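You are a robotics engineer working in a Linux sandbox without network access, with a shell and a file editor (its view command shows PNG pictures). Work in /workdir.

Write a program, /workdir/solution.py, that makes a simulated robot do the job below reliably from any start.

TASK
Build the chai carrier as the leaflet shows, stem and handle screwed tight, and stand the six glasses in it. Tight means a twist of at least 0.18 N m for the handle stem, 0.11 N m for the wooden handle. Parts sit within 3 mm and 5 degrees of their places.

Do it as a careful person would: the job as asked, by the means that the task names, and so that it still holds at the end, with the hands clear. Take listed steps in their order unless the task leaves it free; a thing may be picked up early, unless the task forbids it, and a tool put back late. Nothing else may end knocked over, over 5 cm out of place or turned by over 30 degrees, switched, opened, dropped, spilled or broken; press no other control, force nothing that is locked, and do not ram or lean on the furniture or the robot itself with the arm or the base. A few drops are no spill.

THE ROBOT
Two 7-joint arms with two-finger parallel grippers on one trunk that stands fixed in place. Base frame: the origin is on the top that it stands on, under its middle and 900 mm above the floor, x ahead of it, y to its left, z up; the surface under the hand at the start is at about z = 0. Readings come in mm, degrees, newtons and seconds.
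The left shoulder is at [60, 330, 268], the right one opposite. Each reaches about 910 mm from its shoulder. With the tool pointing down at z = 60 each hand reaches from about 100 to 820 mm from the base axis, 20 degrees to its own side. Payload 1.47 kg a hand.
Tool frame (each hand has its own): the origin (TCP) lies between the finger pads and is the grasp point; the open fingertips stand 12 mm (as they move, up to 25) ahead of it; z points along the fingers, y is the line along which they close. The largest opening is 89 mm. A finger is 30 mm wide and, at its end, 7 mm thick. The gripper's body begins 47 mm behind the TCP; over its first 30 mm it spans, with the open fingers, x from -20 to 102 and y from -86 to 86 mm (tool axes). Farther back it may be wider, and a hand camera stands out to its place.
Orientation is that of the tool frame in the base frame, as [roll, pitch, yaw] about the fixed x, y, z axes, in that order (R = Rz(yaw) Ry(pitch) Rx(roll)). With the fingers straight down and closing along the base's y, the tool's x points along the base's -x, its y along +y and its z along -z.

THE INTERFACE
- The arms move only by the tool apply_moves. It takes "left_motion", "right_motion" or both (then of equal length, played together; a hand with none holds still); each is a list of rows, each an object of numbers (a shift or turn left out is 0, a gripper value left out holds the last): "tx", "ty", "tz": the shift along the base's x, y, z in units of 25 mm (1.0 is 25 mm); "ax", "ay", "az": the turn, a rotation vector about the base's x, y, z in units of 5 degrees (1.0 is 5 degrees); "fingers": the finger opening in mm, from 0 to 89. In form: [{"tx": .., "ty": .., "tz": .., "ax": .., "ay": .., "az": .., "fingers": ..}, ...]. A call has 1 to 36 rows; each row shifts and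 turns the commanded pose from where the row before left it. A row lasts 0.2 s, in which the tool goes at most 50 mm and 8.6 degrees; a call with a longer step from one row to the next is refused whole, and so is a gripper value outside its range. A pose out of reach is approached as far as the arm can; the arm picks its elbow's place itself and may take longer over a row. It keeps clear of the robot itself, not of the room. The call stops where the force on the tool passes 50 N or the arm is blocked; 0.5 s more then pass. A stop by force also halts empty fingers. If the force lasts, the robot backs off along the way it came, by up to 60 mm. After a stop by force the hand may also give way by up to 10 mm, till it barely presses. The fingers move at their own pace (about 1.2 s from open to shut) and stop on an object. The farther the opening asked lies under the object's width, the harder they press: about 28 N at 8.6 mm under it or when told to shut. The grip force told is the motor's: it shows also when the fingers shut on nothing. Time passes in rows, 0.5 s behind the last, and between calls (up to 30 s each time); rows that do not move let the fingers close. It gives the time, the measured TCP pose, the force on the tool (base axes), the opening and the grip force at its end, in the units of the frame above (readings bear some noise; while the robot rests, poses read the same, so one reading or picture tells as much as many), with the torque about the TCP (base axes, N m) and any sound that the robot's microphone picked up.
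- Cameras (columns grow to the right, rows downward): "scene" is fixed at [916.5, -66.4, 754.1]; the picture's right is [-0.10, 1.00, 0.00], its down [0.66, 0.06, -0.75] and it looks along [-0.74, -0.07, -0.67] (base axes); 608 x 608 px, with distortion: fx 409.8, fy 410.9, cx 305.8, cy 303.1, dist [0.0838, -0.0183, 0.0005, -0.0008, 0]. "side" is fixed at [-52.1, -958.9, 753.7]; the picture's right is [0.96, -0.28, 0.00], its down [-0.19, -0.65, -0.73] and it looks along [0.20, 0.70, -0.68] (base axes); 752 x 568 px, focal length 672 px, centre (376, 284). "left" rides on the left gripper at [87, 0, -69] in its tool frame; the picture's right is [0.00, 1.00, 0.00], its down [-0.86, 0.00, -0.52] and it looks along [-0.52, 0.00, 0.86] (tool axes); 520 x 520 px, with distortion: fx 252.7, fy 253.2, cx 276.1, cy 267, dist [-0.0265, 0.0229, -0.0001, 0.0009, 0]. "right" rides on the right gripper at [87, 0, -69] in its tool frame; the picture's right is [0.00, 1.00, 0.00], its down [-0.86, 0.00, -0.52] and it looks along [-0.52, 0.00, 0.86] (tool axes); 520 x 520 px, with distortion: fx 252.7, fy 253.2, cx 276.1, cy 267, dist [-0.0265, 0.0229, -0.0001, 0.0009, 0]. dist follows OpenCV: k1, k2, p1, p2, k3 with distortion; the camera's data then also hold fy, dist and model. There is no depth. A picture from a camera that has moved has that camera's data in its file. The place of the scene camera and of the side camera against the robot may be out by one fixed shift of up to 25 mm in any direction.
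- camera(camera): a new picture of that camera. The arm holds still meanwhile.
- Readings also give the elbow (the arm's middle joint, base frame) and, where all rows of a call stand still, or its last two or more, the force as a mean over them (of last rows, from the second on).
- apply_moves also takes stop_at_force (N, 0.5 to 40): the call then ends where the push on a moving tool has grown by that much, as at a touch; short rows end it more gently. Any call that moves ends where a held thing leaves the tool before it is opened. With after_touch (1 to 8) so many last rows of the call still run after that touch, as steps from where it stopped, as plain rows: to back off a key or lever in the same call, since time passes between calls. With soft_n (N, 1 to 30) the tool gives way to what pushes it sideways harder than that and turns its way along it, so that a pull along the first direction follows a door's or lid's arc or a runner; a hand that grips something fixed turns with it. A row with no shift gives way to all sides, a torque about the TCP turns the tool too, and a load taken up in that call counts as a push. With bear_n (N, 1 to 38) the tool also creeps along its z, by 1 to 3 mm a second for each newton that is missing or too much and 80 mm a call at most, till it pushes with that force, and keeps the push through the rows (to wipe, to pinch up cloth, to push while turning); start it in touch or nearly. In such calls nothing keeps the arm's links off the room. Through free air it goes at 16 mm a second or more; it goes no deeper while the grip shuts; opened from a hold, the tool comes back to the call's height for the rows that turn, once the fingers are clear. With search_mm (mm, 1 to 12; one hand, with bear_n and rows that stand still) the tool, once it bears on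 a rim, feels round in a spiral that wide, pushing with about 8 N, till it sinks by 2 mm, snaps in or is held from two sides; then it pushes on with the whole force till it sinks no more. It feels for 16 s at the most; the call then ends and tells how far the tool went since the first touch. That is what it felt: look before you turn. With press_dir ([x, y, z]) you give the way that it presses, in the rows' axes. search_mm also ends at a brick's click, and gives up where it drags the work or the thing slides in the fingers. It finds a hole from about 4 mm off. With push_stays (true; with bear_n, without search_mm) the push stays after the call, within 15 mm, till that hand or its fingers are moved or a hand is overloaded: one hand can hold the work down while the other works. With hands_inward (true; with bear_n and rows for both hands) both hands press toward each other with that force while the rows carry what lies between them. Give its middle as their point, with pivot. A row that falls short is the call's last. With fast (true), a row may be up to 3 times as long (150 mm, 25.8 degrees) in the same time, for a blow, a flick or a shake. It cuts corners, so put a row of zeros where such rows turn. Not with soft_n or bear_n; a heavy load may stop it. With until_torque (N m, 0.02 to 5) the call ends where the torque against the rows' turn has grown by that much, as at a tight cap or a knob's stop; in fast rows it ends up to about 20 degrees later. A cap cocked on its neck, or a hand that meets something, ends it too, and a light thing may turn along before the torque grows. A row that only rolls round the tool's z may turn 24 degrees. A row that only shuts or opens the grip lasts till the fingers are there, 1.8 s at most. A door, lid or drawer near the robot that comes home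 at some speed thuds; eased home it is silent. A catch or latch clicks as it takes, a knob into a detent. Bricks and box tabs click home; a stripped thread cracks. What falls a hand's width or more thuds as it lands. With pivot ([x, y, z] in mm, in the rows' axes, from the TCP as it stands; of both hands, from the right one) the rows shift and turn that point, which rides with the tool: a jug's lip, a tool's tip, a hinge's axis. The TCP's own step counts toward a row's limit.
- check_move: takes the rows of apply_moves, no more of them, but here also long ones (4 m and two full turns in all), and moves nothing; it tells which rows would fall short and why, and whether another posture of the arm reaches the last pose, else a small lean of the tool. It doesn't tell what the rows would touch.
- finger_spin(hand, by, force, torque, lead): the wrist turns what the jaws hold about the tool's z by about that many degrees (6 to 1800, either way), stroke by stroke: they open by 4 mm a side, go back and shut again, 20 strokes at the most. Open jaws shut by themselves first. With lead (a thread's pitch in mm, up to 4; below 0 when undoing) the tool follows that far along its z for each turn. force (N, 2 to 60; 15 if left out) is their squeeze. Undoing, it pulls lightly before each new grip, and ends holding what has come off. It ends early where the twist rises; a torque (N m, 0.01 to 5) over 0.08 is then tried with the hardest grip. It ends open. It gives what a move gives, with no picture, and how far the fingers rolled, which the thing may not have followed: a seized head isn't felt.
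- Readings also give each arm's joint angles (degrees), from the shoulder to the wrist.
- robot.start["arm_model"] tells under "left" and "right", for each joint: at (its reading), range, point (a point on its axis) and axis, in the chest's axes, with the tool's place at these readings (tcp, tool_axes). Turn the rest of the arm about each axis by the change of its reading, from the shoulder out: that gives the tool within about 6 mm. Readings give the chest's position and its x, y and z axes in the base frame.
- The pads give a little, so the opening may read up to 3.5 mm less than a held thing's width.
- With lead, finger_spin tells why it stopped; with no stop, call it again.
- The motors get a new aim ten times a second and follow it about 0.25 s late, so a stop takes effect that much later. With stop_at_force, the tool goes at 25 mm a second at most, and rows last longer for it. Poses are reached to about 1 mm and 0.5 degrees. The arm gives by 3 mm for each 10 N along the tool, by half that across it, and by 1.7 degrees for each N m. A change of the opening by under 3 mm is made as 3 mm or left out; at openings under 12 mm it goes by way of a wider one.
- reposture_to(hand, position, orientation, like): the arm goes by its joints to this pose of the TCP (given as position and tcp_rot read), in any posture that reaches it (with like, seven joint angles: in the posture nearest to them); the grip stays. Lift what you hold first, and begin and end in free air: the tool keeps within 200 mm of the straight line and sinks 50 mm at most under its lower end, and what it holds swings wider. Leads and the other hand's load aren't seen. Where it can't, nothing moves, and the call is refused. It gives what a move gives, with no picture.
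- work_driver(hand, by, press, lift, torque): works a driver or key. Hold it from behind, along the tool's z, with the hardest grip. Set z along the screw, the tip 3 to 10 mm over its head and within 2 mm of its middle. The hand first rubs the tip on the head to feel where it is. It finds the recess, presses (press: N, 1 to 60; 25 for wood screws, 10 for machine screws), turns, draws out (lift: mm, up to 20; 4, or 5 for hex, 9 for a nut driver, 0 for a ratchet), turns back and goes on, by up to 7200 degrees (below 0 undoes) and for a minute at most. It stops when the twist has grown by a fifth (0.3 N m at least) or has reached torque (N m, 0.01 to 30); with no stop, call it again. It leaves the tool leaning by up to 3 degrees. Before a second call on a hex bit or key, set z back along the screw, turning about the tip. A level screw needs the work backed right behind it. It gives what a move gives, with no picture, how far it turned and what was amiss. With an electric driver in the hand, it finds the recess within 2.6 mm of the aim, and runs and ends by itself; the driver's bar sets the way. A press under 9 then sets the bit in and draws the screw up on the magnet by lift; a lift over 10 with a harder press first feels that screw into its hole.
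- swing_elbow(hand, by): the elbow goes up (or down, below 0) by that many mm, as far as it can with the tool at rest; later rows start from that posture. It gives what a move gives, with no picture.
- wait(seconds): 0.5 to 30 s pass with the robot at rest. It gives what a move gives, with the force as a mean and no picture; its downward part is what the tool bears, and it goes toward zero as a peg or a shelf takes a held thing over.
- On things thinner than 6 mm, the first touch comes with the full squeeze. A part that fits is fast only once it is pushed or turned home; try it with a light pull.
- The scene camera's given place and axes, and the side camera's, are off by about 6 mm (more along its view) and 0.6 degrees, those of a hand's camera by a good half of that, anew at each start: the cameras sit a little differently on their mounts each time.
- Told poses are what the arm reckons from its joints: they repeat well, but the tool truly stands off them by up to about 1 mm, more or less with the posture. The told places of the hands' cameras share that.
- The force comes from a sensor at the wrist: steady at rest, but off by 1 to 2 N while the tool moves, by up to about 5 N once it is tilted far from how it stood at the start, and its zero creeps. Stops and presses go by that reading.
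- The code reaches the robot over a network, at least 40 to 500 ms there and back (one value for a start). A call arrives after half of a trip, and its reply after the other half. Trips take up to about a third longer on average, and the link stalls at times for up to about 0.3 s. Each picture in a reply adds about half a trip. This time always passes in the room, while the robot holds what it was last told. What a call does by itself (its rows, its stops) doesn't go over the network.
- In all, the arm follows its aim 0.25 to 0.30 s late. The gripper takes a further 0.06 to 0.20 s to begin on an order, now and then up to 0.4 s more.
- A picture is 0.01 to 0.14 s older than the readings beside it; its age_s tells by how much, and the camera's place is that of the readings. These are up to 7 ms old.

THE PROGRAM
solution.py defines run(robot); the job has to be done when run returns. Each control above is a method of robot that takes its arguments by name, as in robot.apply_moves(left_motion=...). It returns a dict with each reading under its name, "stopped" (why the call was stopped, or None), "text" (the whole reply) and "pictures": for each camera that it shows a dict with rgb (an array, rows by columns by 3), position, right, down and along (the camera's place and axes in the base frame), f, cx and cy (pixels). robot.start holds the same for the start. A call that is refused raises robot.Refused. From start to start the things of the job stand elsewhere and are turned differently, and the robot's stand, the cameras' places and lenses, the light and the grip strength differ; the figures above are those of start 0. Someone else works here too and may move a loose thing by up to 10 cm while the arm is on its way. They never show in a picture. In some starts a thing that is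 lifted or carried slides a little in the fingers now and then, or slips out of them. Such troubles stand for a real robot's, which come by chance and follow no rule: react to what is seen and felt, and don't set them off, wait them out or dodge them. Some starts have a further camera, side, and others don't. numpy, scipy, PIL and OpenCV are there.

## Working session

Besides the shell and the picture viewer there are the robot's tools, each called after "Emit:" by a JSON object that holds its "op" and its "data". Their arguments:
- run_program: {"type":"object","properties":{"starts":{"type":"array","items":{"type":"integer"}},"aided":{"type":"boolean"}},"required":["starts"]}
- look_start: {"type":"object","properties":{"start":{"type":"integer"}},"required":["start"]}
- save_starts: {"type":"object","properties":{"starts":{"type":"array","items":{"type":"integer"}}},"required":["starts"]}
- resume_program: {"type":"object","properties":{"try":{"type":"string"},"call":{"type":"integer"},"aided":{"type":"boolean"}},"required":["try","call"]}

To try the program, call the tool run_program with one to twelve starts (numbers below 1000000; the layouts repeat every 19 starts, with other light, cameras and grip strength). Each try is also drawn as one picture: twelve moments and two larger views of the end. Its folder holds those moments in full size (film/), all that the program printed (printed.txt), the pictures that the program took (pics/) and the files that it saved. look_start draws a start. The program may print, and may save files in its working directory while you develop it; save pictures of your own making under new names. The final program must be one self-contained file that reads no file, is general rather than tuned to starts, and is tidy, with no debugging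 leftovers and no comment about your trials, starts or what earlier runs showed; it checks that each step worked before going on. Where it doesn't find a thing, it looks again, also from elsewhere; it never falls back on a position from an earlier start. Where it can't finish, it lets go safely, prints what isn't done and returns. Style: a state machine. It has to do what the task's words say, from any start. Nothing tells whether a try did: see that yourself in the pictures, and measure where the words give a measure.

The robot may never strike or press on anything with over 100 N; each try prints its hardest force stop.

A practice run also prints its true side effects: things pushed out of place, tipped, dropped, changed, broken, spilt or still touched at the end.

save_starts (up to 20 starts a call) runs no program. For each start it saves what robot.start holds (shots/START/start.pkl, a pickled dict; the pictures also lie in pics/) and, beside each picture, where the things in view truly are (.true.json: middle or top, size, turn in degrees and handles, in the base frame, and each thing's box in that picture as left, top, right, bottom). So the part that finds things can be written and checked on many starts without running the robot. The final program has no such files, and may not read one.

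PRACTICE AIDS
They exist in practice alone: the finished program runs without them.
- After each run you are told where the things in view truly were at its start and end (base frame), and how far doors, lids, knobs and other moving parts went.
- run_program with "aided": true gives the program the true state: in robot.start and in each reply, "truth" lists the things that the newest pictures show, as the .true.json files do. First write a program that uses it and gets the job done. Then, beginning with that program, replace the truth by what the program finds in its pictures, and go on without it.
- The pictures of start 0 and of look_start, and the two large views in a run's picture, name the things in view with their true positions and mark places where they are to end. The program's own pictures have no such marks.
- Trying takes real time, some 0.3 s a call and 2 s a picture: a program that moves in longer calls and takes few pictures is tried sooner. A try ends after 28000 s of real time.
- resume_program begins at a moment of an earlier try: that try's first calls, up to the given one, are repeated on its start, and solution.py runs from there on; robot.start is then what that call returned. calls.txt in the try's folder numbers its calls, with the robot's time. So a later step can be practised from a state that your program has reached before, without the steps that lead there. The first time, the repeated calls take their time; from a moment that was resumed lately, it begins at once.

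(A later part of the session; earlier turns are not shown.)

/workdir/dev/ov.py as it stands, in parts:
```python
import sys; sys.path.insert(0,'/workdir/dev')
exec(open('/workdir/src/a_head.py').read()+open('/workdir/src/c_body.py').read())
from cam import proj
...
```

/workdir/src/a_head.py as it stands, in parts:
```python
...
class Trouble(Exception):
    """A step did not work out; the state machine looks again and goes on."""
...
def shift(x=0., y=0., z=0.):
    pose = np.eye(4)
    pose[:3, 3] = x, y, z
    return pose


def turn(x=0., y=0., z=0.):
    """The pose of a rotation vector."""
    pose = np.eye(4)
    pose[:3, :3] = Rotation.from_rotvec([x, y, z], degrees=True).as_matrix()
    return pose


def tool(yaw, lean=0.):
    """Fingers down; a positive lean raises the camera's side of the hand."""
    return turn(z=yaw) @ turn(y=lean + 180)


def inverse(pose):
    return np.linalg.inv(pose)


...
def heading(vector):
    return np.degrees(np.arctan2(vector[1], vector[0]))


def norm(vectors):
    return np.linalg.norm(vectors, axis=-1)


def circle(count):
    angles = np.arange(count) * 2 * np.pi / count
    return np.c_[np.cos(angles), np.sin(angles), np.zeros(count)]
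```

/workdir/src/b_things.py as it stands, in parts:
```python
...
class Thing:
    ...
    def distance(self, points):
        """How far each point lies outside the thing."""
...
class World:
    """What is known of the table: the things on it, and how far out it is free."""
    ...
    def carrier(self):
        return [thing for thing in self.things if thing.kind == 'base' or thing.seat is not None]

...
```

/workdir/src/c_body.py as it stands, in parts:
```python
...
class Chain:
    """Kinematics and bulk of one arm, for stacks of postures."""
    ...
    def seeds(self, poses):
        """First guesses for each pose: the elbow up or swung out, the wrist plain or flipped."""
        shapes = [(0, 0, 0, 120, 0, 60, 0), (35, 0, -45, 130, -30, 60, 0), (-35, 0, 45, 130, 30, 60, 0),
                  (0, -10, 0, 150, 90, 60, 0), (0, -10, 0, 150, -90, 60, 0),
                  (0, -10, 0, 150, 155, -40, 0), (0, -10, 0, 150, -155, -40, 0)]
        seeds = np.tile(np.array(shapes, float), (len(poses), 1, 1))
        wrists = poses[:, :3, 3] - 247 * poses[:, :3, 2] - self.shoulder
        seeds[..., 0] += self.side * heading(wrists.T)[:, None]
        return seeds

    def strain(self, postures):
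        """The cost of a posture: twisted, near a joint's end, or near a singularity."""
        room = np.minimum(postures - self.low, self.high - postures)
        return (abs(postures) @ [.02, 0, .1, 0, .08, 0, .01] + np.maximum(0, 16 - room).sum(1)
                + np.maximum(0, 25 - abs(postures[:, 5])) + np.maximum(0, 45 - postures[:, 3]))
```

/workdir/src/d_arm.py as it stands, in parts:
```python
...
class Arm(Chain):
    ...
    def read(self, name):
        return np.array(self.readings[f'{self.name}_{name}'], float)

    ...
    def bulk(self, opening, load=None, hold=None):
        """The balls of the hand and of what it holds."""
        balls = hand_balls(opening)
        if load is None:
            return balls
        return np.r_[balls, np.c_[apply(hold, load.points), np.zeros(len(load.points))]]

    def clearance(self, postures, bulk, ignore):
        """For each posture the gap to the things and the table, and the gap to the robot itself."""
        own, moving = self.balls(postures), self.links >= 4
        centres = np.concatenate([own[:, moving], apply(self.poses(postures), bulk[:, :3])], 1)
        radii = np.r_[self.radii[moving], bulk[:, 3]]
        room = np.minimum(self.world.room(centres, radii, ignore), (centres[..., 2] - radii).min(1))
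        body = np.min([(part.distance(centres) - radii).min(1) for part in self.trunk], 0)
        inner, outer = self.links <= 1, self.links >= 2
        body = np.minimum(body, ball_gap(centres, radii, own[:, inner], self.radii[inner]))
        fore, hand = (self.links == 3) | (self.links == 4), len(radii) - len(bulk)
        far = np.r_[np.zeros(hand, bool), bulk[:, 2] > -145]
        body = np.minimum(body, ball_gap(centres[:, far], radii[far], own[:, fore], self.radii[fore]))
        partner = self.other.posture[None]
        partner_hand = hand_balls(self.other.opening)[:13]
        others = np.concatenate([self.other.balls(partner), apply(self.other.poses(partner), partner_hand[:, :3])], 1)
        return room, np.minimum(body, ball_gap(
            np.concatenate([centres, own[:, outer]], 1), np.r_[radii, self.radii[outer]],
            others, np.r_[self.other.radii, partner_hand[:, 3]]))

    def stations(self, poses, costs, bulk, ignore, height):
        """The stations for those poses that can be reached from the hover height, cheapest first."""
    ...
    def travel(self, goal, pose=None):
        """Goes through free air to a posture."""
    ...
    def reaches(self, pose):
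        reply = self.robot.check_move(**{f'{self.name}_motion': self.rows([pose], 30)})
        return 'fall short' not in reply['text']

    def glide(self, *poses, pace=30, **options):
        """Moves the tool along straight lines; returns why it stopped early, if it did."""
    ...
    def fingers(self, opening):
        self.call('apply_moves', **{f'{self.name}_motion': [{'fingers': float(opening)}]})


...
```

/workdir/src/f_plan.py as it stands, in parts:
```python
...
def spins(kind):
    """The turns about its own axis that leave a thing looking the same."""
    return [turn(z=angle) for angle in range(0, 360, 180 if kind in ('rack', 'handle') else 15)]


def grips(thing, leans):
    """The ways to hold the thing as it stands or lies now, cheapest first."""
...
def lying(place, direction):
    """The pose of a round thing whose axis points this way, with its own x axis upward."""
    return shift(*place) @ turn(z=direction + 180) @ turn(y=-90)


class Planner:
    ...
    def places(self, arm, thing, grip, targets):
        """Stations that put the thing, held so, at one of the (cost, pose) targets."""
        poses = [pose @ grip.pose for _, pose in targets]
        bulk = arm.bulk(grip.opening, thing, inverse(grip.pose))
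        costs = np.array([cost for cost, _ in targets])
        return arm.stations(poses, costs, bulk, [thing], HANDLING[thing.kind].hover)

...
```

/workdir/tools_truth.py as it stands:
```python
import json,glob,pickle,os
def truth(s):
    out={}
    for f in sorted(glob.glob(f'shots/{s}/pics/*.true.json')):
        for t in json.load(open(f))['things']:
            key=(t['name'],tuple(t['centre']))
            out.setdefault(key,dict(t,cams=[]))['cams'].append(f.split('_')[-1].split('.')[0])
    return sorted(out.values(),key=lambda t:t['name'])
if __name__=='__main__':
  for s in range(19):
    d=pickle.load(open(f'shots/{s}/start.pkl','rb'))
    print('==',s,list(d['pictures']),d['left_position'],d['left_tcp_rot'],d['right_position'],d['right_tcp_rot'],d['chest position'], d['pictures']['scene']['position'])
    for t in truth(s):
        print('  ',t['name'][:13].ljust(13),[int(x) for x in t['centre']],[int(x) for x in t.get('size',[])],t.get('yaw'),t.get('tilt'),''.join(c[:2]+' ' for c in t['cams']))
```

```bash
cd /workdir && python - <<'EOF'
s=open('src/d_arm.py').read()
s=s.replace("""        body = np.min([(part.distance(centres) - radii).min(1) for part in self.trunk], 0)
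""","""        slack = np.where(radii > 0, radii, -self.BODY_GAP)  # a load may come nearer than the arm may
        body = np.min([(part.distance(centres) - slack).min(1) for part in self.trunk], 0)
""")
open('src/d_arm.py','w').write(s)
EOF
cat > dev/x_truth.py <<'EOF'
# ---- aided stand-in for the eyes (development only)
import pickle
np.set_printoptions(precision=1,suppress=True,linewidth=170)
KINDS={'carrier base':'base','glass rack':'rack','brass pillar':'pillar','chai glass':'glass','handle stem':'stem','wooden handle':'handle'}
def true_pose(t):
    k=KINDS[t['name']]; c=np.array(t['centre'],float)
    half={'base':39,'rack':3,'pillar':30,'glass':42.5,'handle':16,'stem':45}[k]
    if t['tilt']>60 and k in('stem','pillar','glass'): return lying(c,t['yaw'])@shift(z=-half)
    return shift(*c)@turn(z=t['yaw'])@shift(z=-half)
class Eyes:
    def __init__(s,robot,world,arms): s.robot,s.world,s.arms=robot,world,arms; s.n=0
    def snap(s,arm,tag):
        r=s.robot.camera(camera=arm.name); d=dict(r['pictures'][arm.name]); d['truth']=r.get('truth'); d['tool']=arm.pose; d['w']=arm.opening; d['arm']=arm.name
        d['load']=arm.load and arm.load.kind; d['hold']=arm.hold
        pickle.dump(d,open(f'p{s.n:03d}_{tag}.pkl','wb')); s.n+=1
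        return [t for t in r['truth'] if t['name'] in KINDS]
    def survey(s,park):
        seen={}
        for arm,ys in zip(s.arms,((-540,-330,-110),(-40,170,380))):
            park(arm.other)
            for y in ys:
                poses=[shift(x,y,380)@tool(yaw,lean) for x in(330,) for yaw,lean in((0,15),(180,22),(20,15),(-20,15))]
                st=arm.stations(poses,np.array([0,10,5,5]),arm.bulk(89),[],0)[0]
                arm.travel(st.posture,st.hover)
                for t in s.snap(arm,'survey'): seen[t['name'],tuple(t['centre'])]=t
        w=s.world; old=[t for t in w.things if t.seat is not None or t.kind in('base','rest','board')]
        w.things=list(old)
        for t in seen.values():
            k=KINDS[t['name']]; P=true_pose(t)
            if any(o.kind==k and (k=='base' or norm(o.place-P[:3,3])<20) for o in old): continue
            w.things.append(Thing(k,P))
            if not old:
                if k=='rack': w.things.append(Thing('rest',P@shift(z=-20)))
                if k in('pillar','handle'): w.things.append(Thing('board',shift(*P[:2,3])@turn(z=90))); w.edge=P[0,3]+25
    def locate(s,arm,thing):
        ts=[t for t in s.snap(arm,'at_'+thing.kind) if KINDS[t['name']]==thing.kind]
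        ts=[t for t in ts if norm(true_pose(t)[:3,3]-thing.place)<35]
        if not ts: raise Trouble(f'the {thing.kind} is not where it was')
        t=min(ts,key=lambda t:norm(true_pose(t)[:3,3]-thing.place)); P=true_pose(t)
        if thing.kind in('pillar','glass','stem') and thing.upright or not thing.upright: P[:3,:3]=thing.pose[:3,:3]; P[:3,3]=t['centre']; P=P@shift(z=-max(p[1] for p in thing.pieces)/2)
        s.world.move(thing,P)
    def inspect(s,arm,base=False):
        T=s.snap(arm,'hold_'+arm.load.kind); P=arm.pose@arm.hold
        half={'base':39,'rack':3,'pillar':30,'glass':42.5,'handle':16,'stem':45}[arm.load.kind]; c=(P@shift(z=half))[:3,3]
        ts=[t for t in T if KINDS[t['name']]==arm.load.kind]
        if ts:
            t=min(ts,key=lambda t:norm(t['centre']-c)); d=(t['centre']-c)@arm.pose[:3,:3]
            print('      in hand',arm.load.kind,d,'tilt',t['tilt'],round(np.degrees(np.arccos(np.clip(P[2,2],-1,1)))),'SLIP' if norm(d)>2.5 else '')
        for t in T:
            if KINDS[t['name']]=='base' and base: s.world.move(s.world.one('base'),true_pose(t))
EOF
cat > src/h_job.py <<'EOF'
# ---------------------------------------------------------------- the job

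class Job:
    """The state machine. Each state does one piece of work and names the next state."""

    def __init__(self, robot):
        self.robot, self.world = robot, World()
        readings = dict(robot.start)
        self.arms = right, left = [Arm(robot, name, readings, self.world) for name in ('right', 'left')]
        right.other, left.other = left, right
        self.planner = Planner(self.world, self.arms)
        self.eyes = Eyes(robot, self.world, self.arms)

    # Handling

    def park(self, arm):
        arm.travel(arm.PARK)

    def hover(self, arm, stations):
        """Brings the hand over the first of the stations that the arm can go down to."""
        self.park(arm.other)
        for station in stations[:6]:
            try:
                arm.travel(station.posture, station.hover)
            except Trouble as trouble:
                print('   hover:', trouble)
                continue
            if arm.reaches(station.pose):
                return station
            print('   hover: short', station.posture, arm.posture)
        raise Trouble(f'the {arm.name} hand cannot get there')

    def pick(self, thing, plan):
        arm, grip = plan.arm, plan.grip
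        station = self.hover(arm, plan.picks)
        on_thing = inverse(thing.pose) @ station.pose
        self.eyes.locate(arm, thing)
        pose = thing.pose @ on_thing
        arm.fingers(grip.opening)
        arm.move(shift(z=station.hover[2, 3] - pose[2, 3]) @ pose)
        arm.move(shift(z=45) @ pose)
        arm.move(pose, pace=8)
        arm.fingers(0 if grip.width < 20 else grip.width - 10)
        print('   pick', thing.kind, thing.place, arm.name, 'w', arm.opening, 'F', arm.read('wrist_force'), arm.posture)
        if abs(arm.opening - grip.width) > 5:
            raise Trouble(f'the grip on the {thing.kind} is wrong')
        arm.load, arm.hold = thing, inverse(grip.pose)
        return shift(z=station.hover[2, 3] - pose[2, 3]) @ pose

    def fetch(self, thing, targets, plan):
        """Picks the thing up and brings it over the best target; returns its pose there."""
        arm = plan.arm
        top = self.pick(thing, plan)
        arm.move(shift(z=20) @ arm.aim, pace=6)
        arm.move(top)
        station = self.hover(arm, self.planner.places(arm, thing, plan.grip, targets))
        return station.pose @ arm.hold

    def release(self, arm, pose, seat=None):
        thing = arm.load
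        arm.fingers(min(arm.opening + (9 if thing.kind == 'glass' else 16), 89))
        arm.load, thing.seat = None, seat
        self.world.move(thing, pose)
        arm.move(shift(z=30) @ arm.aim, pace=8)
        arm.move(shift(z=HANDLING[thing.kind].hover - arm.aim[2, 3]) @ arm.aim)

    def set_down(self, arm, pose):
        down = pose @ inverse(arm.hold)
        arm.move(shift(z=12) @ down)
        arm.glide(shift(z=-5) @ down, pace=2, stop_at_force=3)
        print('   set down', (arm.pose - down)[:3, 3], arm.read('wrist_force'))
        self.release(arm, pose)

    def set_aside(self, thing, avoid=()):
        """Moves a thing to a free spot: upright if one grip does that, else turned so that the next does."""
        spots = self.planner.spots(thing, avoid)
        targets = [(cost, shift(*place) @ spin) for cost, place in spots for spin in spins('stem')[::2]]
        plan = thing.kind != 'pillar' and self.planner.plan(thing, targets)
        if not thing.upright and (not plan or plan.cost > 110):
            width = HANDLING[thing.kind].width
            middle = max(piece[1] for piece in thing.pieces) / 2
            targets = [(cost, lying(place + width / 2 * UP, direction) @ shift(z=-middle))
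                       for cost, place in spots for direction in range(0, 360, 30)]
            grip = grips(thing, ())[0]
            flipped = [(cost, pose @ turn(z=180)) for cost, pose in targets]
            after = [(station.cost, station.pose @ inverse(grip.pose) @ spin) for arm in self.arms
                     for station in self.planner.places(arm, thing, grip, flipped)[:15]
                     for spin in (np.eye(4), turn(z=180))]
            targets, plan = after, after and self.planner.plan(thing, after)
        if not plan:
            raise Trouble(f'no grip moves the {thing.kind}')
        self.set_down(plan.arm, self.fetch(thing, targets, plan))

    def bring(self, thing, seats, **choices):
        """Brings a thing over one of its seats on the base; returns the arm and that seat, or None."""
        base = self.world.one('base')
        targets = [(0, base.pose @ seat @ spin) for seat in seats for spin in spins('rack' if thing.kind == 'rack' else 'stem')]
        plan = self.planner.plan(thing, targets, **choices)
        if not plan:
            self.set_aside(thing)
            return None, None
        seat = inverse(base.pose) @ self.fetch(thing, targets, plan)
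        self.eyes.inspect(plan.arm, base=True)
        return plan.arm, seat

    def insert(self, arm, seat, depth, pitch=1.2):
        """Lowers the load into a seat that it enters this far above its end, trying round about if it lands on the rim."""
        home = self.world.one('base').pose @ seat @ inverse(arm.hold)
        arm.move(shift(z=depth + 14) @ home)
        arm.move(shift(z=depth + 4) @ home, pace=4)
        free = arm.push
        for offset in np.r_[[(0, 0, 0)], circle(6), 2 * circle(12)] * pitch:
            arm.move(shift(*offset + (depth + 2.5) * UP) @ home, shift(*offset + (depth - 3) * UP) @ home, pace=1.5)
            print('   peck', offset[:2], (arm.pose - home)[:3, 3], arm.read('wrist_force'))
            if arm.push - free < 3:
                return shift(*offset) @ home, free
            arm.move(shift(z=5.5) @ arm.aim)
        raise Trouble(f'the {arm.load.kind} does not go in')

    def seat(self, arm, seat, depth, **options):
        home, free = self.insert(arm, seat, depth, **options)
        arm.move(shift(z=-.8) @ home, pace=3)
        print('   seated', (arm.pose - home)[:3, 3], arm.read('wrist_force'))
        self.release(arm, self.world.one('base').pose @ seat, seat)

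    def open_seats(self, kind, places):
        taken = [thing.seat[:3, 3] for thing in self.world.all(kind) if thing.seat is not None]
        return [shift(*place) for place in places if all(norm(place - other) > 20 for other in taken)]

    def nearest(self, kind):
        loose = self.world.loose(kind)
        if not loose:
            raise Trouble(f'no loose {kind} was found')
        return min(loose, key=lambda thing: norm(thing.place - self.world.one('base').place))

    # States

    def survey(self):
        self.eyes.survey(self.park)
        return self.site if not self.world.carrier()[1:] else self.pillars

    def site(self):
        base = self.world.one('base')
        pose, in_way = self.planner.site()
        if in_way:
            self.set_aside(in_way[0], [Thing('base', pose)])
            return self.site
        if abs(pose - base.pose).max() > .01:
            print('   site', (pose - base.pose)[:2, 3], heading(pose[:, 0]) - heading(base.pose[:, 0]))
            plan = self.planner.plan(base, [(0, pose @ spin) for spin in spins('base')], leans=(0,))
            arm, move = plan.arm, pose @ inverse(base.pose)
            self.pick(base, plan)
            arm.move(shift(z=6) @ arm.aim, pace=3)
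            arm.move(move @ arm.aim, pace=10)
            arm.glide(shift(z=-9) @ arm.aim, pace=2, stop_at_force=5)
            self.release(arm, pose)
        return self.pillars

    def pillars(self):
        seats = self.open_seats('pillar', CORNERS - 10 * UP)
        if not seats:
            return self.rack
        arm, seat = self.bring(self.nearest('pillar'), seats)
        if arm:
            self.seat(arm, seat, 10)
        return self.pillars

    def rack(self):
        rack = self.world.one('rack')
        if rack.seat is not None:
            return self.stem
        arm, seat = self.bring(rack, [shift(z=RACK_SEAT)])
        if arm:
            self.seat(arm, seat, 8)
        return self.rack

    def stem(self):
        stem = self.world.one('stem')
        if not stem.upright:
            self.set_aside(stem)
            return self.stem
        arm, seat = self.bring(stem, [shift(z=STEM_SEAT)], leans=(0,))
        if arm:
            home = self.world.one('base').pose @ seat @ inverse(arm.hold)
            arm.move(shift(z=25) @ home)
            return None
        return self.stem

    def run(self):
        state, troubles = self.survey, 0
        while state:
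            try:
                print(state.__name__, self.arms[0].readings['clock'])
                state = state()
            except Trouble as trouble:
                print('TROUBLE', trouble)
                return


def run(robot):
    Job(robot).run()
EOF
cat > build.sh <<'EOF'
#!/bin/bash
# build.sh [extra dev files]: concatenates the parts into solution.py
cd /workdir; cat src/*.py "$@" > solution.py; python -m pyflakes solution.py 2>/dev/null; wc -l solution.py
EOF
chmod +x build.sh; ./build.sh dev/x_truth.py
```

```text
852 solution.py
```

Emit:
{"op": "run_program", "data": {"starts": [1,8], "aided": true}}

```text
start 1: the program ran to its end; ended at 81 s after 47 calls; force stops 0; side effects: none; picture: runs/010_start1/film.png
truly, at the start (base frame, mm): carrier base middle [206.0, -33.0, 39.0], turned -173.0 degrees; glass rack middle [222.0, -336.0, 23.0], turned -91.0 degrees; brass pillar middle [429.0, -180.0, 36.0], turned 90.0 degrees; brass pillar middle [429.0, -220.0, 36.0], turned 90.0 degrees; brass pillar middle [429.0, -260.0, 36.0], turned 90.0 degrees; brass pillar middle [429.0, -300.0, 36.0], turned 90.0 degrees; chai glass middle [396.0, 75.0, 43.0], turned 90.0 degrees; chai glass middle [301.0, 186.0, 43.0], turned -166.0 degrees; chai glass middle [186.0, 291.0, 43.0], turned 4.0 degrees; chai glass middle [387.0, 257.0, 43.0], turned 81.0 degrees; chai glass middle [375.0, 359.0, 43.0], turned 23.0 degrees; chai glass middle [275.0, 308.0, 43.0], turned 96.0 degrees; handle stem middle [110.0, 147.0, 13.0], turned 11.0 degrees; wooden handle middle [429.0, -352.0, 32.0], turned 0.0 degrees; leaflet middle [586.0, 226.0, 133.0], turned -85.0 degrees; watering can middle [650.0, -220.0, 105.0], turned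 160.0 degrees
truly, at the end (base frame, mm): carrier base middle [218.0, -33.0, 39.0], turned 178.0 degrees; glass rack middle [222.0, -336.0, 23.0], turned -91.0 degrees; brass pillar middle [429.0, -180.0, 36.0], turned 88.0 degrees; brass pillar middle [429.0, -220.0, 36.0], turned 90.0 degrees; brass pillar middle [429.0, -260.0, 36.0], turned 90.0 degrees; brass pillar middle [429.0, -300.0, 36.0], turned 90.0 degrees; chai glass middle [396.0, 75.0, 43.0], turned 90.0 degrees; chai glass middle [301.0, 186.0, 43.0], turned -166.0 degrees; chai glass middle [186.0, 291.0, 43.0], turned 4.0 degrees; chai glass middle [387.0, 257.0, 43.0], turned 81.0 degrees; chai glass middle [375.0, 359.0, 43.0], turned 23.0 degrees; chai glass middle [275.0, 308.0, 43.0], turned 96.0 degrees; handle stem middle [110.0, 147.0, 13.0], turned 11.0 degrees; wooden handle middle [429.0, -352.0, 32.0], turned 0.0 degrees; parts board middle [429.0, -270.0, 12.0], turned -90.0 degrees; watering can middle [650.0, -220.0, 105.0], turned 160.0 degrees
survey 0.0
site 41.6
   site [12.  0.] 350.0
   pick base [206. -33.  -0.] right w 8.0 F [-0.3  0.   0. ] [ 60.8  -8.8   3.2 156.7   0.5  32.1  -3.4]
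pillars 67.1
   pick pillar [ 429.  -180.     6.5] right w 14.1 F [-0.5 -0.1  0.4] [ 22.2   5.2  -0.2 143.5   0.5  31.5 -98.3]
TROUBLE stopped in row 4 (right hand): the held thing left the tool; the commanded pose is now the measured one

start 8: the program ran to its end; ended at 196 s after 105 calls; force stops 0; side effects: cc pillar3 is still touched; picture: runs/010_start8/film.png
truly, at the start (base frame, mm): carrier base middle [262.0, -197.0, 39.0], turned -91.0 degrees; glass rack middle [225.0, -536.0, 23.0], turned -110.0 degrees; brass pillar middle [429.0, -380.0, 36.0], turned 90.0 degrees; brass pillar middle [429.0, -420.0, 36.0], turned 90.0 degrees; brass pillar middle [429.0, -460.0, 36.0], turned 90.0 degrees; brass pillar middle [429.0, -500.0, 36.0], turned 90.0 degrees; chai glass middle [175.0, 13.0, 43.0], turned -138.0 degrees; chai glass middle [304.0, 78.0, 43.0], turned -4.0 degrees; chai glass middle [422.0, -223.0, 43.0], turned -162.0 degrees; chai glass middle [349.0, -11.0, 43.0], turned 175.0 degrees; chai glass middle [414.0, 116.0, 43.0], turned 106.0 degrees; chai glass middle [366.0, 257.0, 43.0], turned 54.0 degrees; handle stem middle [206.0, 193.0, 13.0], turned -179.0 degrees; wooden handle middle [429.0, -552.0, 32.0], turned 0.0 degrees; leaflet middle [594.0, -58.0, 133.0], turned -92.0 degrees; parts board middle [429.0, -470.0, 12.0], turned -90.0 degrees
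truly, at the end (base frame, mm): carrier base middle [262.0, -197.0, 39.0], turned -91.0 degrees; glass rack middle [225.0, -536.0, 23.0], turned -110.0 degrees; brass pillar middle [336.0, -80.0, 36.0], turned 134.0 degrees; brass pillar middle [192.0, -78.0, 36.0], turned -91.0 degrees; brass pillar middle [332.0, -316.0, 36.0], turned -150.0 degrees; brass pillar middle [188.0, -313.0, 160.0], turned 134.0 degrees; chai glass middle [175.0, 13.0, 43.0], turned -138.0 degrees; chai glass middle [304.0, 78.0, 43.0], turned -4.0 degrees; chai glass middle [422.0, -223.0, 43.0], turned -162.0 degrees; chai glass middle [349.0, -11.0, 43.0], turned 175.0 degrees; chai glass middle [414.0, 116.0, 43.0], turned 106.0 degrees; chai glass middle [366.0, 257.0, 43.0], turned 54.0 degrees; handle stem middle [206.0, 193.0, 13.0], turned -179.0 degrees; wooden handle middle [429.0, -552.0, 32.0], turned 0.0 degrees; plate rest middle [225.0, -536.0, 10.0], turned -110.0 degrees; parts board middle [429.0, -470.0, 12.0], turned -90.0 degrees
survey 0.0
site 42.0
pillars 42.0
   pick pillar [ 429.  -380.     6.5] right w 13.9 F [-0.1  0.2  0. ] [-10.5   1.    2.8 148.9   0.   30.  112.2]
      in hand pillar [ 0.5 -0.2  0.2] tilt 0 0 
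   peck [0. 0.] [-0.3  0.2  7.2] [-0.5  1.  -0.3]
   seated [-0.1  0.2  0.7] [-0.8 -0.3  1.7]
pillars 82.1
   pick pillar [ 429.  -420.     6.5] right w 13.9 F [ 0.4  0.2 -0.3] [-11.9   2.2  -1.8 147.5   0.2  30.3 106. ]
      in hand pillar [-0.2  0.9  0.9] tilt 0 0 
   peck [0. 0.] [ 0.  -0.1  6.4] [ 0.1  0.1 -0.6]
   seated [0.  0.1 0.3] [-0.4 -0.5  1.9]
pillars 116.7
   pick pillar [ 429.  -460.     6.5] right w 13.9 F [ 0.5 -0.1  0.1] [-16.4   4.   -3.  145.2   0.6  31.   99.9]
      in hand pillar [ 0.3 -0.2  1. ] tilt 0 0 
   peck [0. 0.] [0.3 0.1 7.4] [ 0.2  0.4 -0.7]
   seated [0.5 0.  0.9] [0.2 0.7 2. ]
pillars 150.9
   pick pillar [ 429.  -500.     6.5] right w 13.9 F [ 0.4  0.4 -0.2] [-23.8   6.2  -0.9 142.2  -0.1  31.4 110.3]
   hover: no free way for the right arm
   hover: no free way for the right arm
   hover: no free way for the right arm
   hover: reposture_to was refused: it found no way there; nothing moved
   hover: reposture_to was refused: it found no way there; nothing moved
   hover: short [ 30.5 -37.5 -13.2 157.1 170.8 -60.1 -64.4] [ 32.5 -37.6 -14.1 157.  170.1 -60.2 -62.8]
TROUBLE the right hand cannot get there
```

```bash
cd /workdir && python - <<'EOF'
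s=open('src/c_body.py').read()
s=s.replace("""(0, -10, 0, 150, 90, 60, 0), (0, -10, 0, 150, -90, 60, 0),
                  (0, -10, 0, 150, 155, -40, 0), (0, -10, 0, 150, -155, -40, 0)]""","""(0, -10, 0, 150, 70, 70, 0), (0, -10, 0, 150, -70, 70, 0)]""")
s=s.replace("the elbow up or swung out, the wrist plain or flipped","the elbow up or swung out, the wrist plain or turned")
s=s.replace("np.maximum(0, 25 - abs(postures[:, 5]))","np.maximum(0, 22 - postures[:, 5])")
open('src/c_body.py','w').write(s)
s=open('src/d_arm.py').read()
s=s.replace("""        return 'fall short' not in reply['text']""","""        if 'fall short' in reply['text']:
            print('   check', reply['text'])
        return 'fall short' not in reply['text']""")
open('src/d_arm.py','w').write(s)
s=open('src/h_job.py').read()
s=s.replace("""                print('TROUBLE', trouble)
                return
""","""                print('TROUBLE', trouble)
                troubles += 1
                if troubles > 4 or 'left the tool' not in str(trouble):
                    return
                for arm in self.arms:
                    if arm.load:
                        print('   lost at', arm.pose[:3, 3], 'w', arm.opening)
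                        arm.fingers(HANDLING[arm.load.kind].opening)
                        arm.load = None
                        arm.move(shift(z=240 - arm.aim[2, 3]) @ arm.aim)
                state = self.survey
""")
open('src/h_job.py','w').write(s)
EOF
./build.sh dev/x_truth.py
```

```text
862 solution.py
```

Emit:
{"op": "run_program", "data": {"starts": [1,8], "aided": true}}

```text
start 1: the program ran to its end; ended at 146 s after 95 calls; force stops 0; side effects: cc pillar2 is still touched; picture: runs/011_start1/film.png
truly, at the start (base frame, mm): carrier base middle [206.0, -33.0, 39.0], turned -173.0 degrees; glass rack middle [222.0, -336.0, 23.0], turned -91.0 degrees; brass pillar middle [429.0, -180.0, 36.0], turned 90.0 degrees; brass pillar middle [429.0, -220.0, 36.0], turned 90.0 degrees; brass pillar middle [429.0, -260.0, 36.0], turned 90.0 degrees; brass pillar middle [429.0, -300.0, 36.0], turned 90.0 degrees; chai glass middle [396.0, 75.0, 43.0], turned 90.0 degrees; chai glass middle [301.0, 186.0, 43.0], turned -166.0 degrees; chai glass middle [186.0, 291.0, 43.0], turned 4.0 degrees; chai glass middle [387.0, 257.0, 43.0], turned 81.0 degrees; chai glass middle [375.0, 359.0, 43.0], turned 23.0 degrees; chai glass middle [275.0, 308.0, 43.0], turned 96.0 degrees; handle stem middle [110.0, 147.0, 13.0], turned 11.0 degrees; wooden handle middle [429.0, -352.0, 32.0], turned 0.0 degrees; leaflet middle [586.0, 226.0, 133.0], turned -85.0 degrees; watering can middle [650.0, -220.0, 105.0], turned 160.0 degrees
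truly, at the end (base frame, mm): carrier base middle [218.0, -33.0, 39.0], turned 178.0 degrees; glass rack middle [222.0, -336.0, 23.0], turned -91.0 degrees; brass pillar middle [334.0, -109.0, 36.0], turned 13.0 degrees; brass pillar middle [339.0, 36.0, 36.0], turned 28.0 degrees; brass pillar middle [102.0, 43.0, 36.0], turned 10.0 degrees; brass pillar middle [429.0, -300.0, 36.0], turned 90.0 degrees; chai glass middle [396.0, 75.0, 43.0], turned 90.0 degrees; chai glass middle [301.0, 186.0, 43.0], turned -166.0 degrees; chai glass middle [186.0, 291.0, 43.0], turned 4.0 degrees; chai glass middle [387.0, 257.0, 43.0], turned 81.0 degrees; chai glass middle [375.0, 359.0, 43.0], turned 23.0 degrees; chai glass middle [275.0, 308.0, 43.0], turned 96.0 degrees; handle stem middle [110.0, 147.0, 13.0], turned 11.0 degrees; wooden handle middle [429.0, -352.0, 32.0], turned 0.0 degrees; plate rest middle [222.0, -336.0, 10.0], turned -91.0 degrees
survey 0.0
site 41.3
   site [12.  0.] 350.0
   pick base [206. -33.  -0.] right w 8.0 F [-0.5  0.2  0.1] [ 60.8  -8.7   3.1 156.6   0.8  32.1  -3.6]
pillars 67.1
   pick pillar [ 429.  -180.     6.5] right w 14.1 F [-0.3  0.2  0.6] [ 22.8   5.2  -0.6 143.5  -0.2  31.5 -97.6]
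      in hand pillar [ 0.4 -0.1  0.3] tilt 0 0 
   peck [0. 0.] [-0.1 -0.1  6.7] [-0.6  0.1 -0.1]
   seated [-0.   0.1  0.7] [-1.3 -0.4  3. ]
pillars 94.4
   pick pillar [ 429.  -220.     6.5] right w 14.1 F [-0.4  0.1 -0.1] [  18.8    3.1   -2.1  146.3   -0.2   30.7 -103. ]
      in hand pillar [0.3 0.9 0.2] tilt 0 0 
   peck [0. 0.] [-0.6  0.2  7.1] [-1.9 -0.3  0.1]
   seated [-0.3  0.5  0.5] [-2.  -0.7  2.8]
pillars 121.5
   pick pillar [ 429.  -260.     6.5] right w 14.1 F [-0.5 -0.2  0.3] [  12.     1.7   -1.3  148.2    0.    30.2 -109.2]
      in hand pillar [ 1.4  0.4 -0.4] tilt 0 0 
TROUBLE the arm fell short

start 8: the program ran to its end; ended at 218 s after 128 calls; force stops 0; side effects: none; picture: runs/011_start8/film.png
truly, at the start (base frame, mm): carrier base middle [262.0, -197.0, 39.0], turned -91.0 degrees; glass rack middle [225.0, -536.0, 23.0], turned -110.0 degrees; brass pillar middle [429.0, -380.0, 36.0], turned 90.0 degrees; brass pillar middle [429.0, -420.0, 36.0], turned 90.0 degrees; brass pillar middle [429.0, -460.0, 36.0], turned 90.0 degrees; brass pillar middle [429.0, -500.0, 36.0], turned 90.0 degrees; chai glass middle [175.0, 13.0, 43.0], turned -138.0 degrees; chai glass middle [304.0, 78.0, 43.0], turned -4.0 degrees; chai glass middle [422.0, -223.0, 43.0], turned -162.0 degrees; chai glass middle [349.0, -11.0, 43.0], turned 175.0 degrees; chai glass middle [414.0, 116.0, 43.0], turned 106.0 degrees; chai glass middle [366.0, 257.0, 43.0], turned 54.0 degrees; handle stem middle [206.0, 193.0, 13.0], turned -179.0 degrees; wooden handle middle [429.0, -552.0, 32.0], turned 0.0 degrees; leaflet middle [594.0, -58.0, 133.0], turned -92.0 degrees; parts board middle [429.0, -470.0, 12.0], turned -90.0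 degrees
truly, at the end (base frame, mm): carrier base middle [262.0, -197.0, 39.0], turned -91.0 degrees; glass rack middle [262.0, -197.0, 59.0], turned 89.0 degrees; brass pillar middle [336.0, -80.0, 36.0], turned 134.0 degrees; brass pillar middle [192.0, -78.0, 36.0], turned -91.0 degrees; brass pillar middle [332.0, -316.0, 36.0], turned -151.0 degrees; brass pillar middle [188.0, -314.0, 36.0], turned -151.0 degrees; chai glass middle [175.0, 13.0, 43.0], turned -138.0 degrees; chai glass middle [304.0, 78.0, 43.0], turned -4.0 degrees; chai glass middle [422.0, -223.0, 43.0], turned -162.0 degrees; chai glass middle [349.0, -11.0, 43.0], turned 175.0 degrees; chai glass middle [414.0, 116.0, 43.0], turned 106.0 degrees; chai glass middle [366.0, 257.0, 43.0], turned 54.0 degrees; handle stem middle [206.0, 193.0, 13.0], turned -179.0 degrees; wooden handle middle [429.0, -552.0, 32.0], turned 0.0 degrees; parts board middle [429.0, -470.0, 12.0], turned -90.0 degrees; leaflet middle [594.0, -58.0, 133.0], turned -92.0 degrees
survey 0.0
site 43.0
pillars 43.0
   pick pillar [ 429.  -380.     6.5] right w 13.9 F [ 0.2  0.6 -0.2] [ -9.2   1.    1.4 148.9  -0.1  30.1 112.5]
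      in hand pillar [-0.5  0.5  0.7] tilt 0 0 
   peck [0. 0.] [-0.4  0.4  7.5] [-0.1  0.6 -1. ]
   seated [-0.2  0.4  0.6] [ 0.1 -0.3  1. ]
pillars 84.9
   pick pillar [ 429.  -420.     6.5] right w 13.9 F [-0.2  0.6  0.2] [-11.5   2.2  -2.2 147.5   0.2  30.2 106.1]
      in hand pillar [ 0.2  0.5 -0.1] tilt 0 0 
   peck [0. 0.] [0.  0.2 6.8] [-0.8  0.2 -0.8]
   seated [-0.2 -0.   0.1] [ 0.  -1.2  3.3]
pillars 118.2
   pick pillar [ 429.  -460.     6.5] right w 13.9 F [ 0.6  0.4 -0.3] [-16.6   4.1  -2.8 145.1   0.4  30.8 100.5]
      in hand pillar [-1.   0.1 -0.3] tilt 0 0 
   peck [0. 0.] [ 0.3 -0.1  6.8] [ 1.2  0.7 -0.5]
   seated [0.3 0.1 0. ] [-0.4  0.4  3.3]
pillars 152.8
   pick pillar [ 429.  -500.     6.5] right w 13.9 F [ 0.2  0.3 -0.3] [-38.8  14.3   1.7 131.9  35.4  52.   41.1]
      in hand pillar [1.4 0.6 0.2] tilt 0 0 
   peck [0. 0.] [0.1 0.1 7.2] [ 0.4  0.  -0.9]
   seated [0.2 0.  0.4] [-0.6  0.2  4.2]
pillars 184.9
rack 184.9
   pick rack [ 225. -536.   20.] right w 42.0 F [0.4 0.5 0.2] [-48.9 -13.7  -3.  170.4  -1.6  23.3  59.6]
      in hand rack [-0.1  0.3 -0.3] tilt 0 0 
   peck [0. 0.] [-0.1 -0.3  5.3] [ 0.4  0.8 -1.6]
   seated [ 0.3 -0.1  0.2] [-0.4  0.2  1.8]
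rack 217.3
stem 217.3
   hover: reposture_to was refused: it found no way there; nothing moved
TROUBLE the right hand cannot get there
```

```bash
cd /workdir && tail -8 runs/011_start1/calls.txt; tail -12 runs/011_start8/calls.txt; ls runs/011_start1; python - <<'EOF'
import pickle,glob,numpy as np
np.set_printoptions(precision=2,suppress=True)
f=sorted(glob.glob('runs/011_start1/p*.pkl'))[-1]; d=pickle.load(open(f,'rb')); print(f,d['tool'],d['hold'])
EOF
```

```text
88 135.8 s apply_moves
89 138.3 s reposture_to
90 140.7 s reposture_to
91 140.8 s check_move
92 141.1 s camera
93 142.7 s apply_moves
94 143.9 s apply_moves
95 145.8 s apply_moves
116 200.2 s apply_moves
117 202.5 s reposture_to
118 204.7 s reposture_to
119 205.1 s check_move
120 205.4 s camera
121 207.1 s apply_moves
122 208.6 s apply_moves
123 210.8 s apply_moves
124 212.1 s apply_moves
125 214.0 s apply_moves
126 215.8 s apply_moves
127 217.3 s apply_moves
calls.txt
film
film.png
p000_survey.pkl
p001_survey.pkl
p002_survey.pkl
p003_survey.pkl
p004_survey.pkl
p005_survey.pkl
p006_at_base.pkl
p007_at_pillar.pkl
p008_hold_pillar.pkl
p009_at_pillar.pkl
p010_hold_pillar.pkl
p011_at_pillar.pkl
p012_hold_pillar.pkl
pics
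printed.txt
solution.py
runs/011_start1/p012_hold_pillar.pkl [[  0.73   0.68  -0.   101.7 ]
 [  0.68  -0.73  -0.    43.4 ]
 [ -0.     0.    -1.   179.6 ]
 [  0.     0.     0.     1.  ]] [[-1. -0. -0.  0.]
 [ 0.  1.  0.  0.]
 [ 0. -0. -1. 49.]
 [ 0.  0.  0.  1.]]
```

View /workdir/runs/011_start1/film.png

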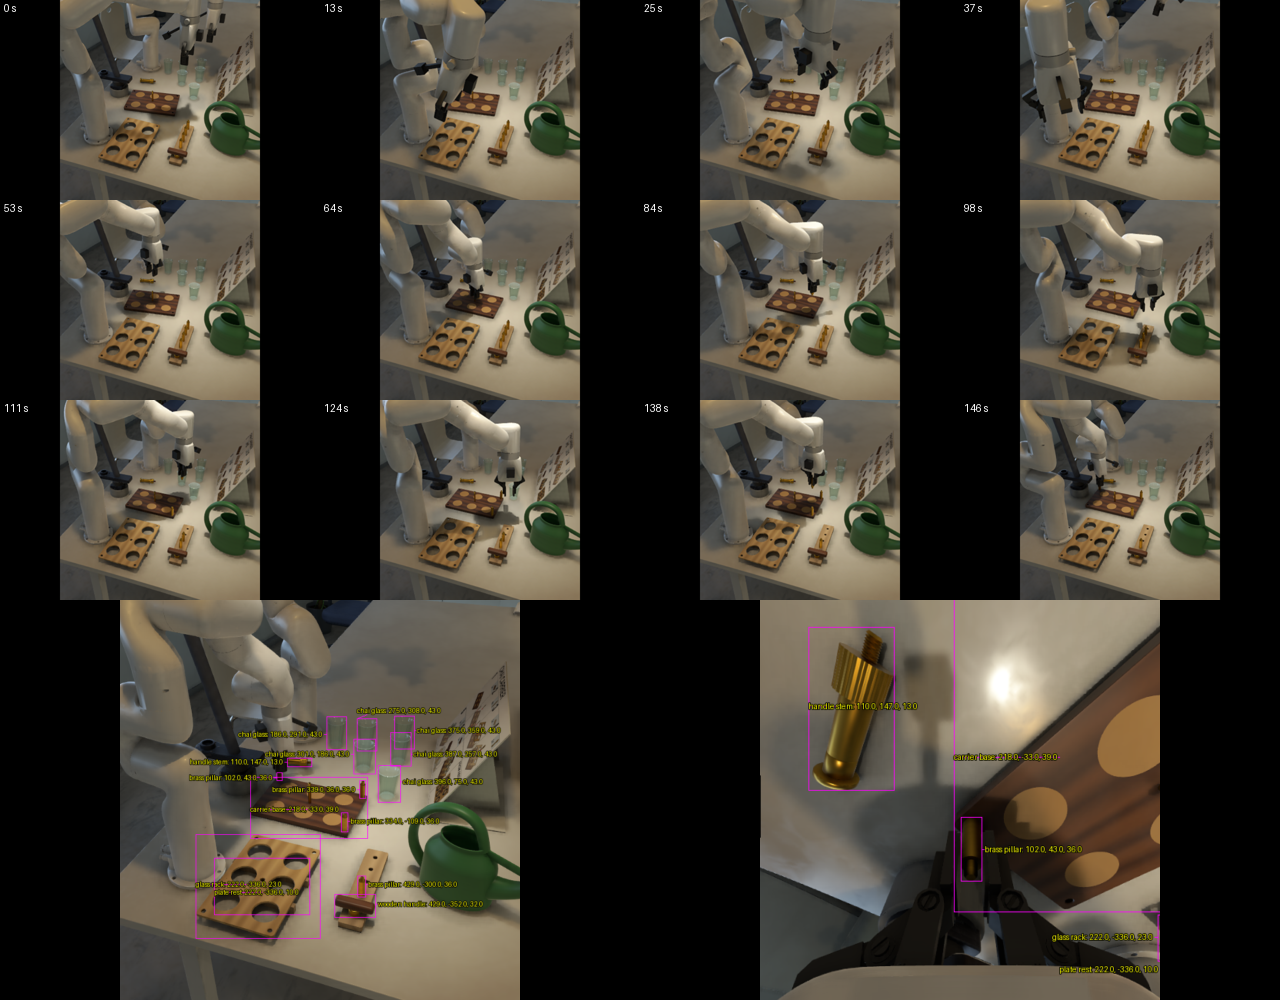

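```bash
cd /workdir && cat > dev/x_res.py <<'EOF'
def txt(r): print('   >>',' | '.join(l for l in r['text'].split('\n') if not l.startswith(('left_','chest','clock','left j'))))
def resumed(robot):
    j=Job(robot); j.eyes.n=100
    return j,j.arms[0],j.arms[1]
EOF
cat > dev/e8.py <<'EOF'
def run(robot):
    j,a,l=resumed(robot)
    print(a.pose[:3,3],a.posture)
    for dz in(-1.5,-1.5,-1.5,-1.5,-1.5):
        a.glide(shift(z=dz)@a.aim,pace=1.5); txt(a.readings)
EOF
./build.sh dev/x_truth.py dev/x_res.py dev/e8.py
```

```text
871 solution.py
```

Emit:
{"op": "resume_program", "data": {"try": "011_start1", "call": 94, "aided": true}}

```text
start 1: the program ran to its end; ended at 149 s after 5 calls; force stops 0; side effects: cc pillar2 is still touched; picture: runs/012_start1/film.png
truly, at the start (base frame, mm): carrier base middle [206.0, -33.0, 39.0], turned -173.0 degrees; glass rack middle [222.0, -336.0, 23.0], turned -91.0 degrees; brass pillar middle [429.0, -180.0, 36.0], turned 90.0 degrees; brass pillar middle [429.0, -220.0, 36.0], turned 90.0 degrees; brass pillar middle [429.0, -260.0, 36.0], turned 90.0 degrees; brass pillar middle [429.0, -300.0, 36.0], turned 90.0 degrees; chai glass middle [396.0, 75.0, 43.0], turned 90.0 degrees; chai glass middle [301.0, 186.0, 43.0], turned -166.0 degrees; chai glass middle [186.0, 291.0, 43.0], turned 4.0 degrees; chai glass middle [387.0, 257.0, 43.0], turned 81.0 degrees; chai glass middle [375.0, 359.0, 43.0], turned 23.0 degrees; chai glass middle [275.0, 308.0, 43.0], turned 96.0 degrees; handle stem middle [110.0, 147.0, 13.0], turned 11.0 degrees; wooden handle middle [429.0, -352.0, 32.0], turned 0.0 degrees; leaflet middle [586.0, 226.0, 133.0], turned -85.0 degrees; watering can middle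 [650.0, -220.0, 105.0], turned 160.0 degrees
truly, at the end (base frame, mm): carrier base middle [218.0, -33.0, 39.0], turned 178.0 degrees; glass rack middle [222.0, -336.0, 23.0], turned -91.0 degrees; brass pillar middle [334.0, -109.0, 36.0], turned 13.0 degrees; brass pillar middle [339.0, 36.0, 36.0], turned 28.0 degrees; brass pillar middle [102.0, 43.0, 36.0], turned 10.0 degrees; brass pillar middle [429.0, -300.0, 36.0], turned 90.0 degrees; chai glass middle [396.0, 75.0, 43.0], turned 90.0 degrees; chai glass middle [301.0, 186.0, 43.0], turned -166.0 degrees; chai glass middle [186.0, 291.0, 43.0], turned 4.0 degrees; chai glass middle [387.0, 257.0, 43.0], turned 81.0 degrees; chai glass middle [375.0, 359.0, 43.0], turned 23.0 degrees; chai glass middle [275.0, 308.0, 43.0], turned 96.0 degrees; handle stem middle [110.0, 147.0, 13.0], turned 11.0 degrees; wooden handle middle [429.0, -352.0, 32.0], turned 0.0 degrees; plate rest middle [222.0, -336.0, 10.0], turned -91.0 degrees
[102.5  43.2  69.5] [ 80.7  -0.7   2.8 147.7   0.2  33.2  40.2]
   >> right_position: [102.6, 43.5, 69.5] | right_tcp_rot: [179.9, 0.3, 43.2] | right_wrist_force: [-0.2, -1.8, 5.0] | right_torque: [-0.1, 0.0, 0.02] | right_gripper_width: 13.7 | right_finger_force: 27.8 | right_joint angles: [80.7, -0.6, 2.8, 147.5, 0.2, 33.4, 40.1] | right_elbow: [64.9, -281.1, 561.9] | right joints allow a turn about the tool's z of: [130.0, -140.0]
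   >> right_position: [103.2, 44.2, 69.4] | right_tcp_rot: [179.9, 0.3, 43.2] | right_wrist_force: [0.5, -1.9, 6.9] | right_torque: [-0.13, 0.0, 0.02] | right_gripper_width: 13.7 | right_finger_force: 27.6 | right_joint angles: [80.7, -0.5, 2.7, 147.4, 0.2, 33.3, 40.1] | right_elbow: [66.1, -280.0, 561.0] | right joints allow a turn about the tool's z of: [130.0, -140.0]
   >> right_position: [103.7, 44.6, 69.2] | right_tcp_rot: [-180.0, 0.1, 43.1] | right_wrist_force: [1.2, -2.2, 10.6] | right_torque: [-0.11, -0.03, 0.01] | right_gripper_width: 13.7 | right_finger_force: 28.1 | right_joint angles: [80.6, -0.5, 2.7, 147.5, 0.1, 33.0, 40.1] | right_elbow: [66.1, -280.0, 561.0] | right joints allow a turn about the tool's z of: [130.0, -140.0]
   >> right_position: [103.9, 44.9, 69.1] | right_tcp_rot: [-180.0, 0.1, 43.1] | right_wrist_force: [0.6, -3.8, 13.3] | right_torque: [-0.11, -0.05, 0.02] | right_gripper_width: 13.7 | right_finger_force: 28.0 | right_joint angles: [80.6, -0.4, 2.7, 147.5, 0.1, 33.0, 40.1] | right_elbow: [66.1, -280.0, 561.0] | right joints allow a turn about the tool's z of: [130.0, -140.0]
   >> right_position: [103.8, 45.3, 68.9] | right_tcp_rot: [180.0, -0.1, 43.0] | right_wrist_force: [2.0, -5.3, 17.4] | right_torque: [-0.17, -0.05, 0.02] | right_gripper_width: 13.7 | right_finger_force: 27.3 | right_joint angles: [80.6, -0.3, 2.8, 147.5, -0.2, 32.7, 40.5] | right_elbow: [66.1, -280.0, 561.0] | right joints allow a turn about the tool's z of: [130.0, -140.0]
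```

```bash
cd /workdir && cat > dev/x_res.py <<'EOF'
def txt(r): print('   >>',' | '.join(l for l in r['text'].split('\n') if not l.startswith(('left_','chest','clock','left j','right_elbow','right joints'))))
def resumed(robot,built=True):
    j=Job(robot); j.eyes.n=100; w=j.world; seen={}
    for c in('scene','right','left'):
        for t in robot.camera(camera=c)['truth']:
            if t['name'] in KINDS: seen[t['name'],tuple(t['centre'])]=t
    w.things=[Thing(KINDS[t['name']],true_pose(t)) for t in seen.values()]; w.edge=454.
    b=w.one('base')
    for t in w.things:
        s=inverse(b.pose)@t.pose
        if t is not b and abs(s[0,3])<130 and abs(s[1,3])<84 and t.upright and t.place[2]<145: t.seat=s
    return j,j.arms[0],j.arms[1]
EOF
cat > dev/e9.py <<'EOF'
def run(robot):
    j,a,l=resumed(robot); w=j.world
    print([(t.kind,t.place,t.seat is not None) for t in w.things])
    old=Arm.call
    def call(s,c,**k):
        if c=='reposture_to': print('      rp',s.posture,'->',np.array(k['like']),np.array(k['position']))
        return old(s,c,**k)
    Arm.call=call
    try: j.stem()
    except Trouble as t: print(t)
    try: j.stem()
    except Trouble as t: print(t)
EOF
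./build.sh dev/x_truth.py dev/x_res.py dev/e9.py
```

```text
886 solution.py
```

Emit:
{"op": "resume_program", "data": {"try": "011_start8", "call": 127, "aided": true}}

```text
start 8: the program ran to its end; ended at 220 s after 5 calls; force stops 0; side effects: none; picture: runs/013_start8/film.png
truly, at the start (base frame, mm): carrier base middle [262.0, -197.0, 39.0], turned -91.0 degrees; glass rack middle [225.0, -536.0, 23.0], turned -110.0 degrees; brass pillar middle [429.0, -380.0, 36.0], turned 90.0 degrees; brass pillar middle [429.0, -420.0, 36.0], turned 90.0 degrees; brass pillar middle [429.0, -460.0, 36.0], turned 90.0 degrees; brass pillar middle [429.0, -500.0, 36.0], turned 90.0 degrees; chai glass middle [175.0, 13.0, 43.0], turned -138.0 degrees; chai glass middle [304.0, 78.0, 43.0], turned -4.0 degrees; chai glass middle [422.0, -223.0, 43.0], turned -162.0 degrees; chai glass middle [349.0, -11.0, 43.0], turned 175.0 degrees; chai glass middle [414.0, 116.0, 43.0], turned 106.0 degrees; chai glass middle [366.0, 257.0, 43.0], turned 54.0 degrees; handle stem middle [206.0, 193.0, 13.0], turned -179.0 degrees; wooden handle middle [429.0, -552.0, 32.0], turned 0.0 degrees; leaflet middle [594.0, -58.0, 133.0], turned -92.0 degrees; parts board middle [429.0, -470.0, 12.0], turned -90.0 degrees
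truly, at the end (base frame, mm): carrier base middle [262.0, -197.0, 39.0], turned -91.0 degrees; glass rack middle [262.0, -197.0, 59.0], turned 89.0 degrees; brass pillar middle [336.0, -80.0, 36.0], turned 134.0 degrees; brass pillar middle [192.0, -78.0, 36.0], turned -91.0 degrees; brass pillar middle [332.0, -316.0, 36.0], turned -151.0 degrees; brass pillar middle [188.0, -314.0, 36.0], turned -151.0 degrees; chai glass middle [175.0, 13.0, 43.0], turned -138.0 degrees; chai glass middle [304.0, 78.0, 43.0], turned -4.0 degrees; chai glass middle [422.0, -223.0, 43.0], turned -162.0 degrees; chai glass middle [349.0, -11.0, 43.0], turned 175.0 degrees; chai glass middle [414.0, 116.0, 43.0], turned 106.0 degrees; chai glass middle [366.0, 257.0, 43.0], turned 54.0 degrees; handle stem middle [206.0, 193.0, 13.0], turned -179.0 degrees; wooden handle middle [429.0, -552.0, 32.0], turned 0.0 degrees; parts board middle [429.0, -470.0, 12.0], turned -90.0 degrees; leaflet middle [594.0, -58.0, 133.0], turned -92.0 degrees
truly, parts that move: spray bottle trigger turns from 0 (shut) to 20 (open) degrees: -0 at the start, -0 to -0 on the way, -0 at the end
[('base', array([ 262., -197.,    0.]), False), ('rack', array([ 262., -197.,   56.]), True), ('pillar', array([336., -80.,   6.]), True), ('pillar', array([192., -78.,   6.]), True), ('pillar', array([ 332., -316.,    6.]), True), ('pillar', array([ 188., -314.,    6.]), True), ('glass', array([175. ,  13. ,   0.5]), False), ('glass', array([304. ,  78. ,   0.5]), False), ('glass', array([ 422. , -223. ,    0.5]), False), ('glass', array([349. , -11. ,   0.5]), False), ('glass', array([414. , 116. ,   0.5]), False), ('glass', array([366. , 257. ,   0.5]), False), ('stem', array([251. , 193.8,  13. ]), False),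 ('handle', array([ 429., -552.,   16.]), False)]
      rp [ 32.7 -45.9   0.6 164.    0.6  61.9 -56.1] -> [  75.2   14.1    1.7  104.    -0.5   61.9 -103.9] [183.  192.6 200. ]
   hover: reposture_to was refused: it found no way there; nothing moved
the right hand cannot get there
      rp [ 32.7 -45.9   0.6 164.    0.6  61.9 -56.1] -> [  75.2   14.1    1.7  104.    -0.5   61.9 -103.9] [183.  192.6 200. ]
   hover: reposture_to was refused: it found no way there; nothing moved
the right hand cannot get there
```

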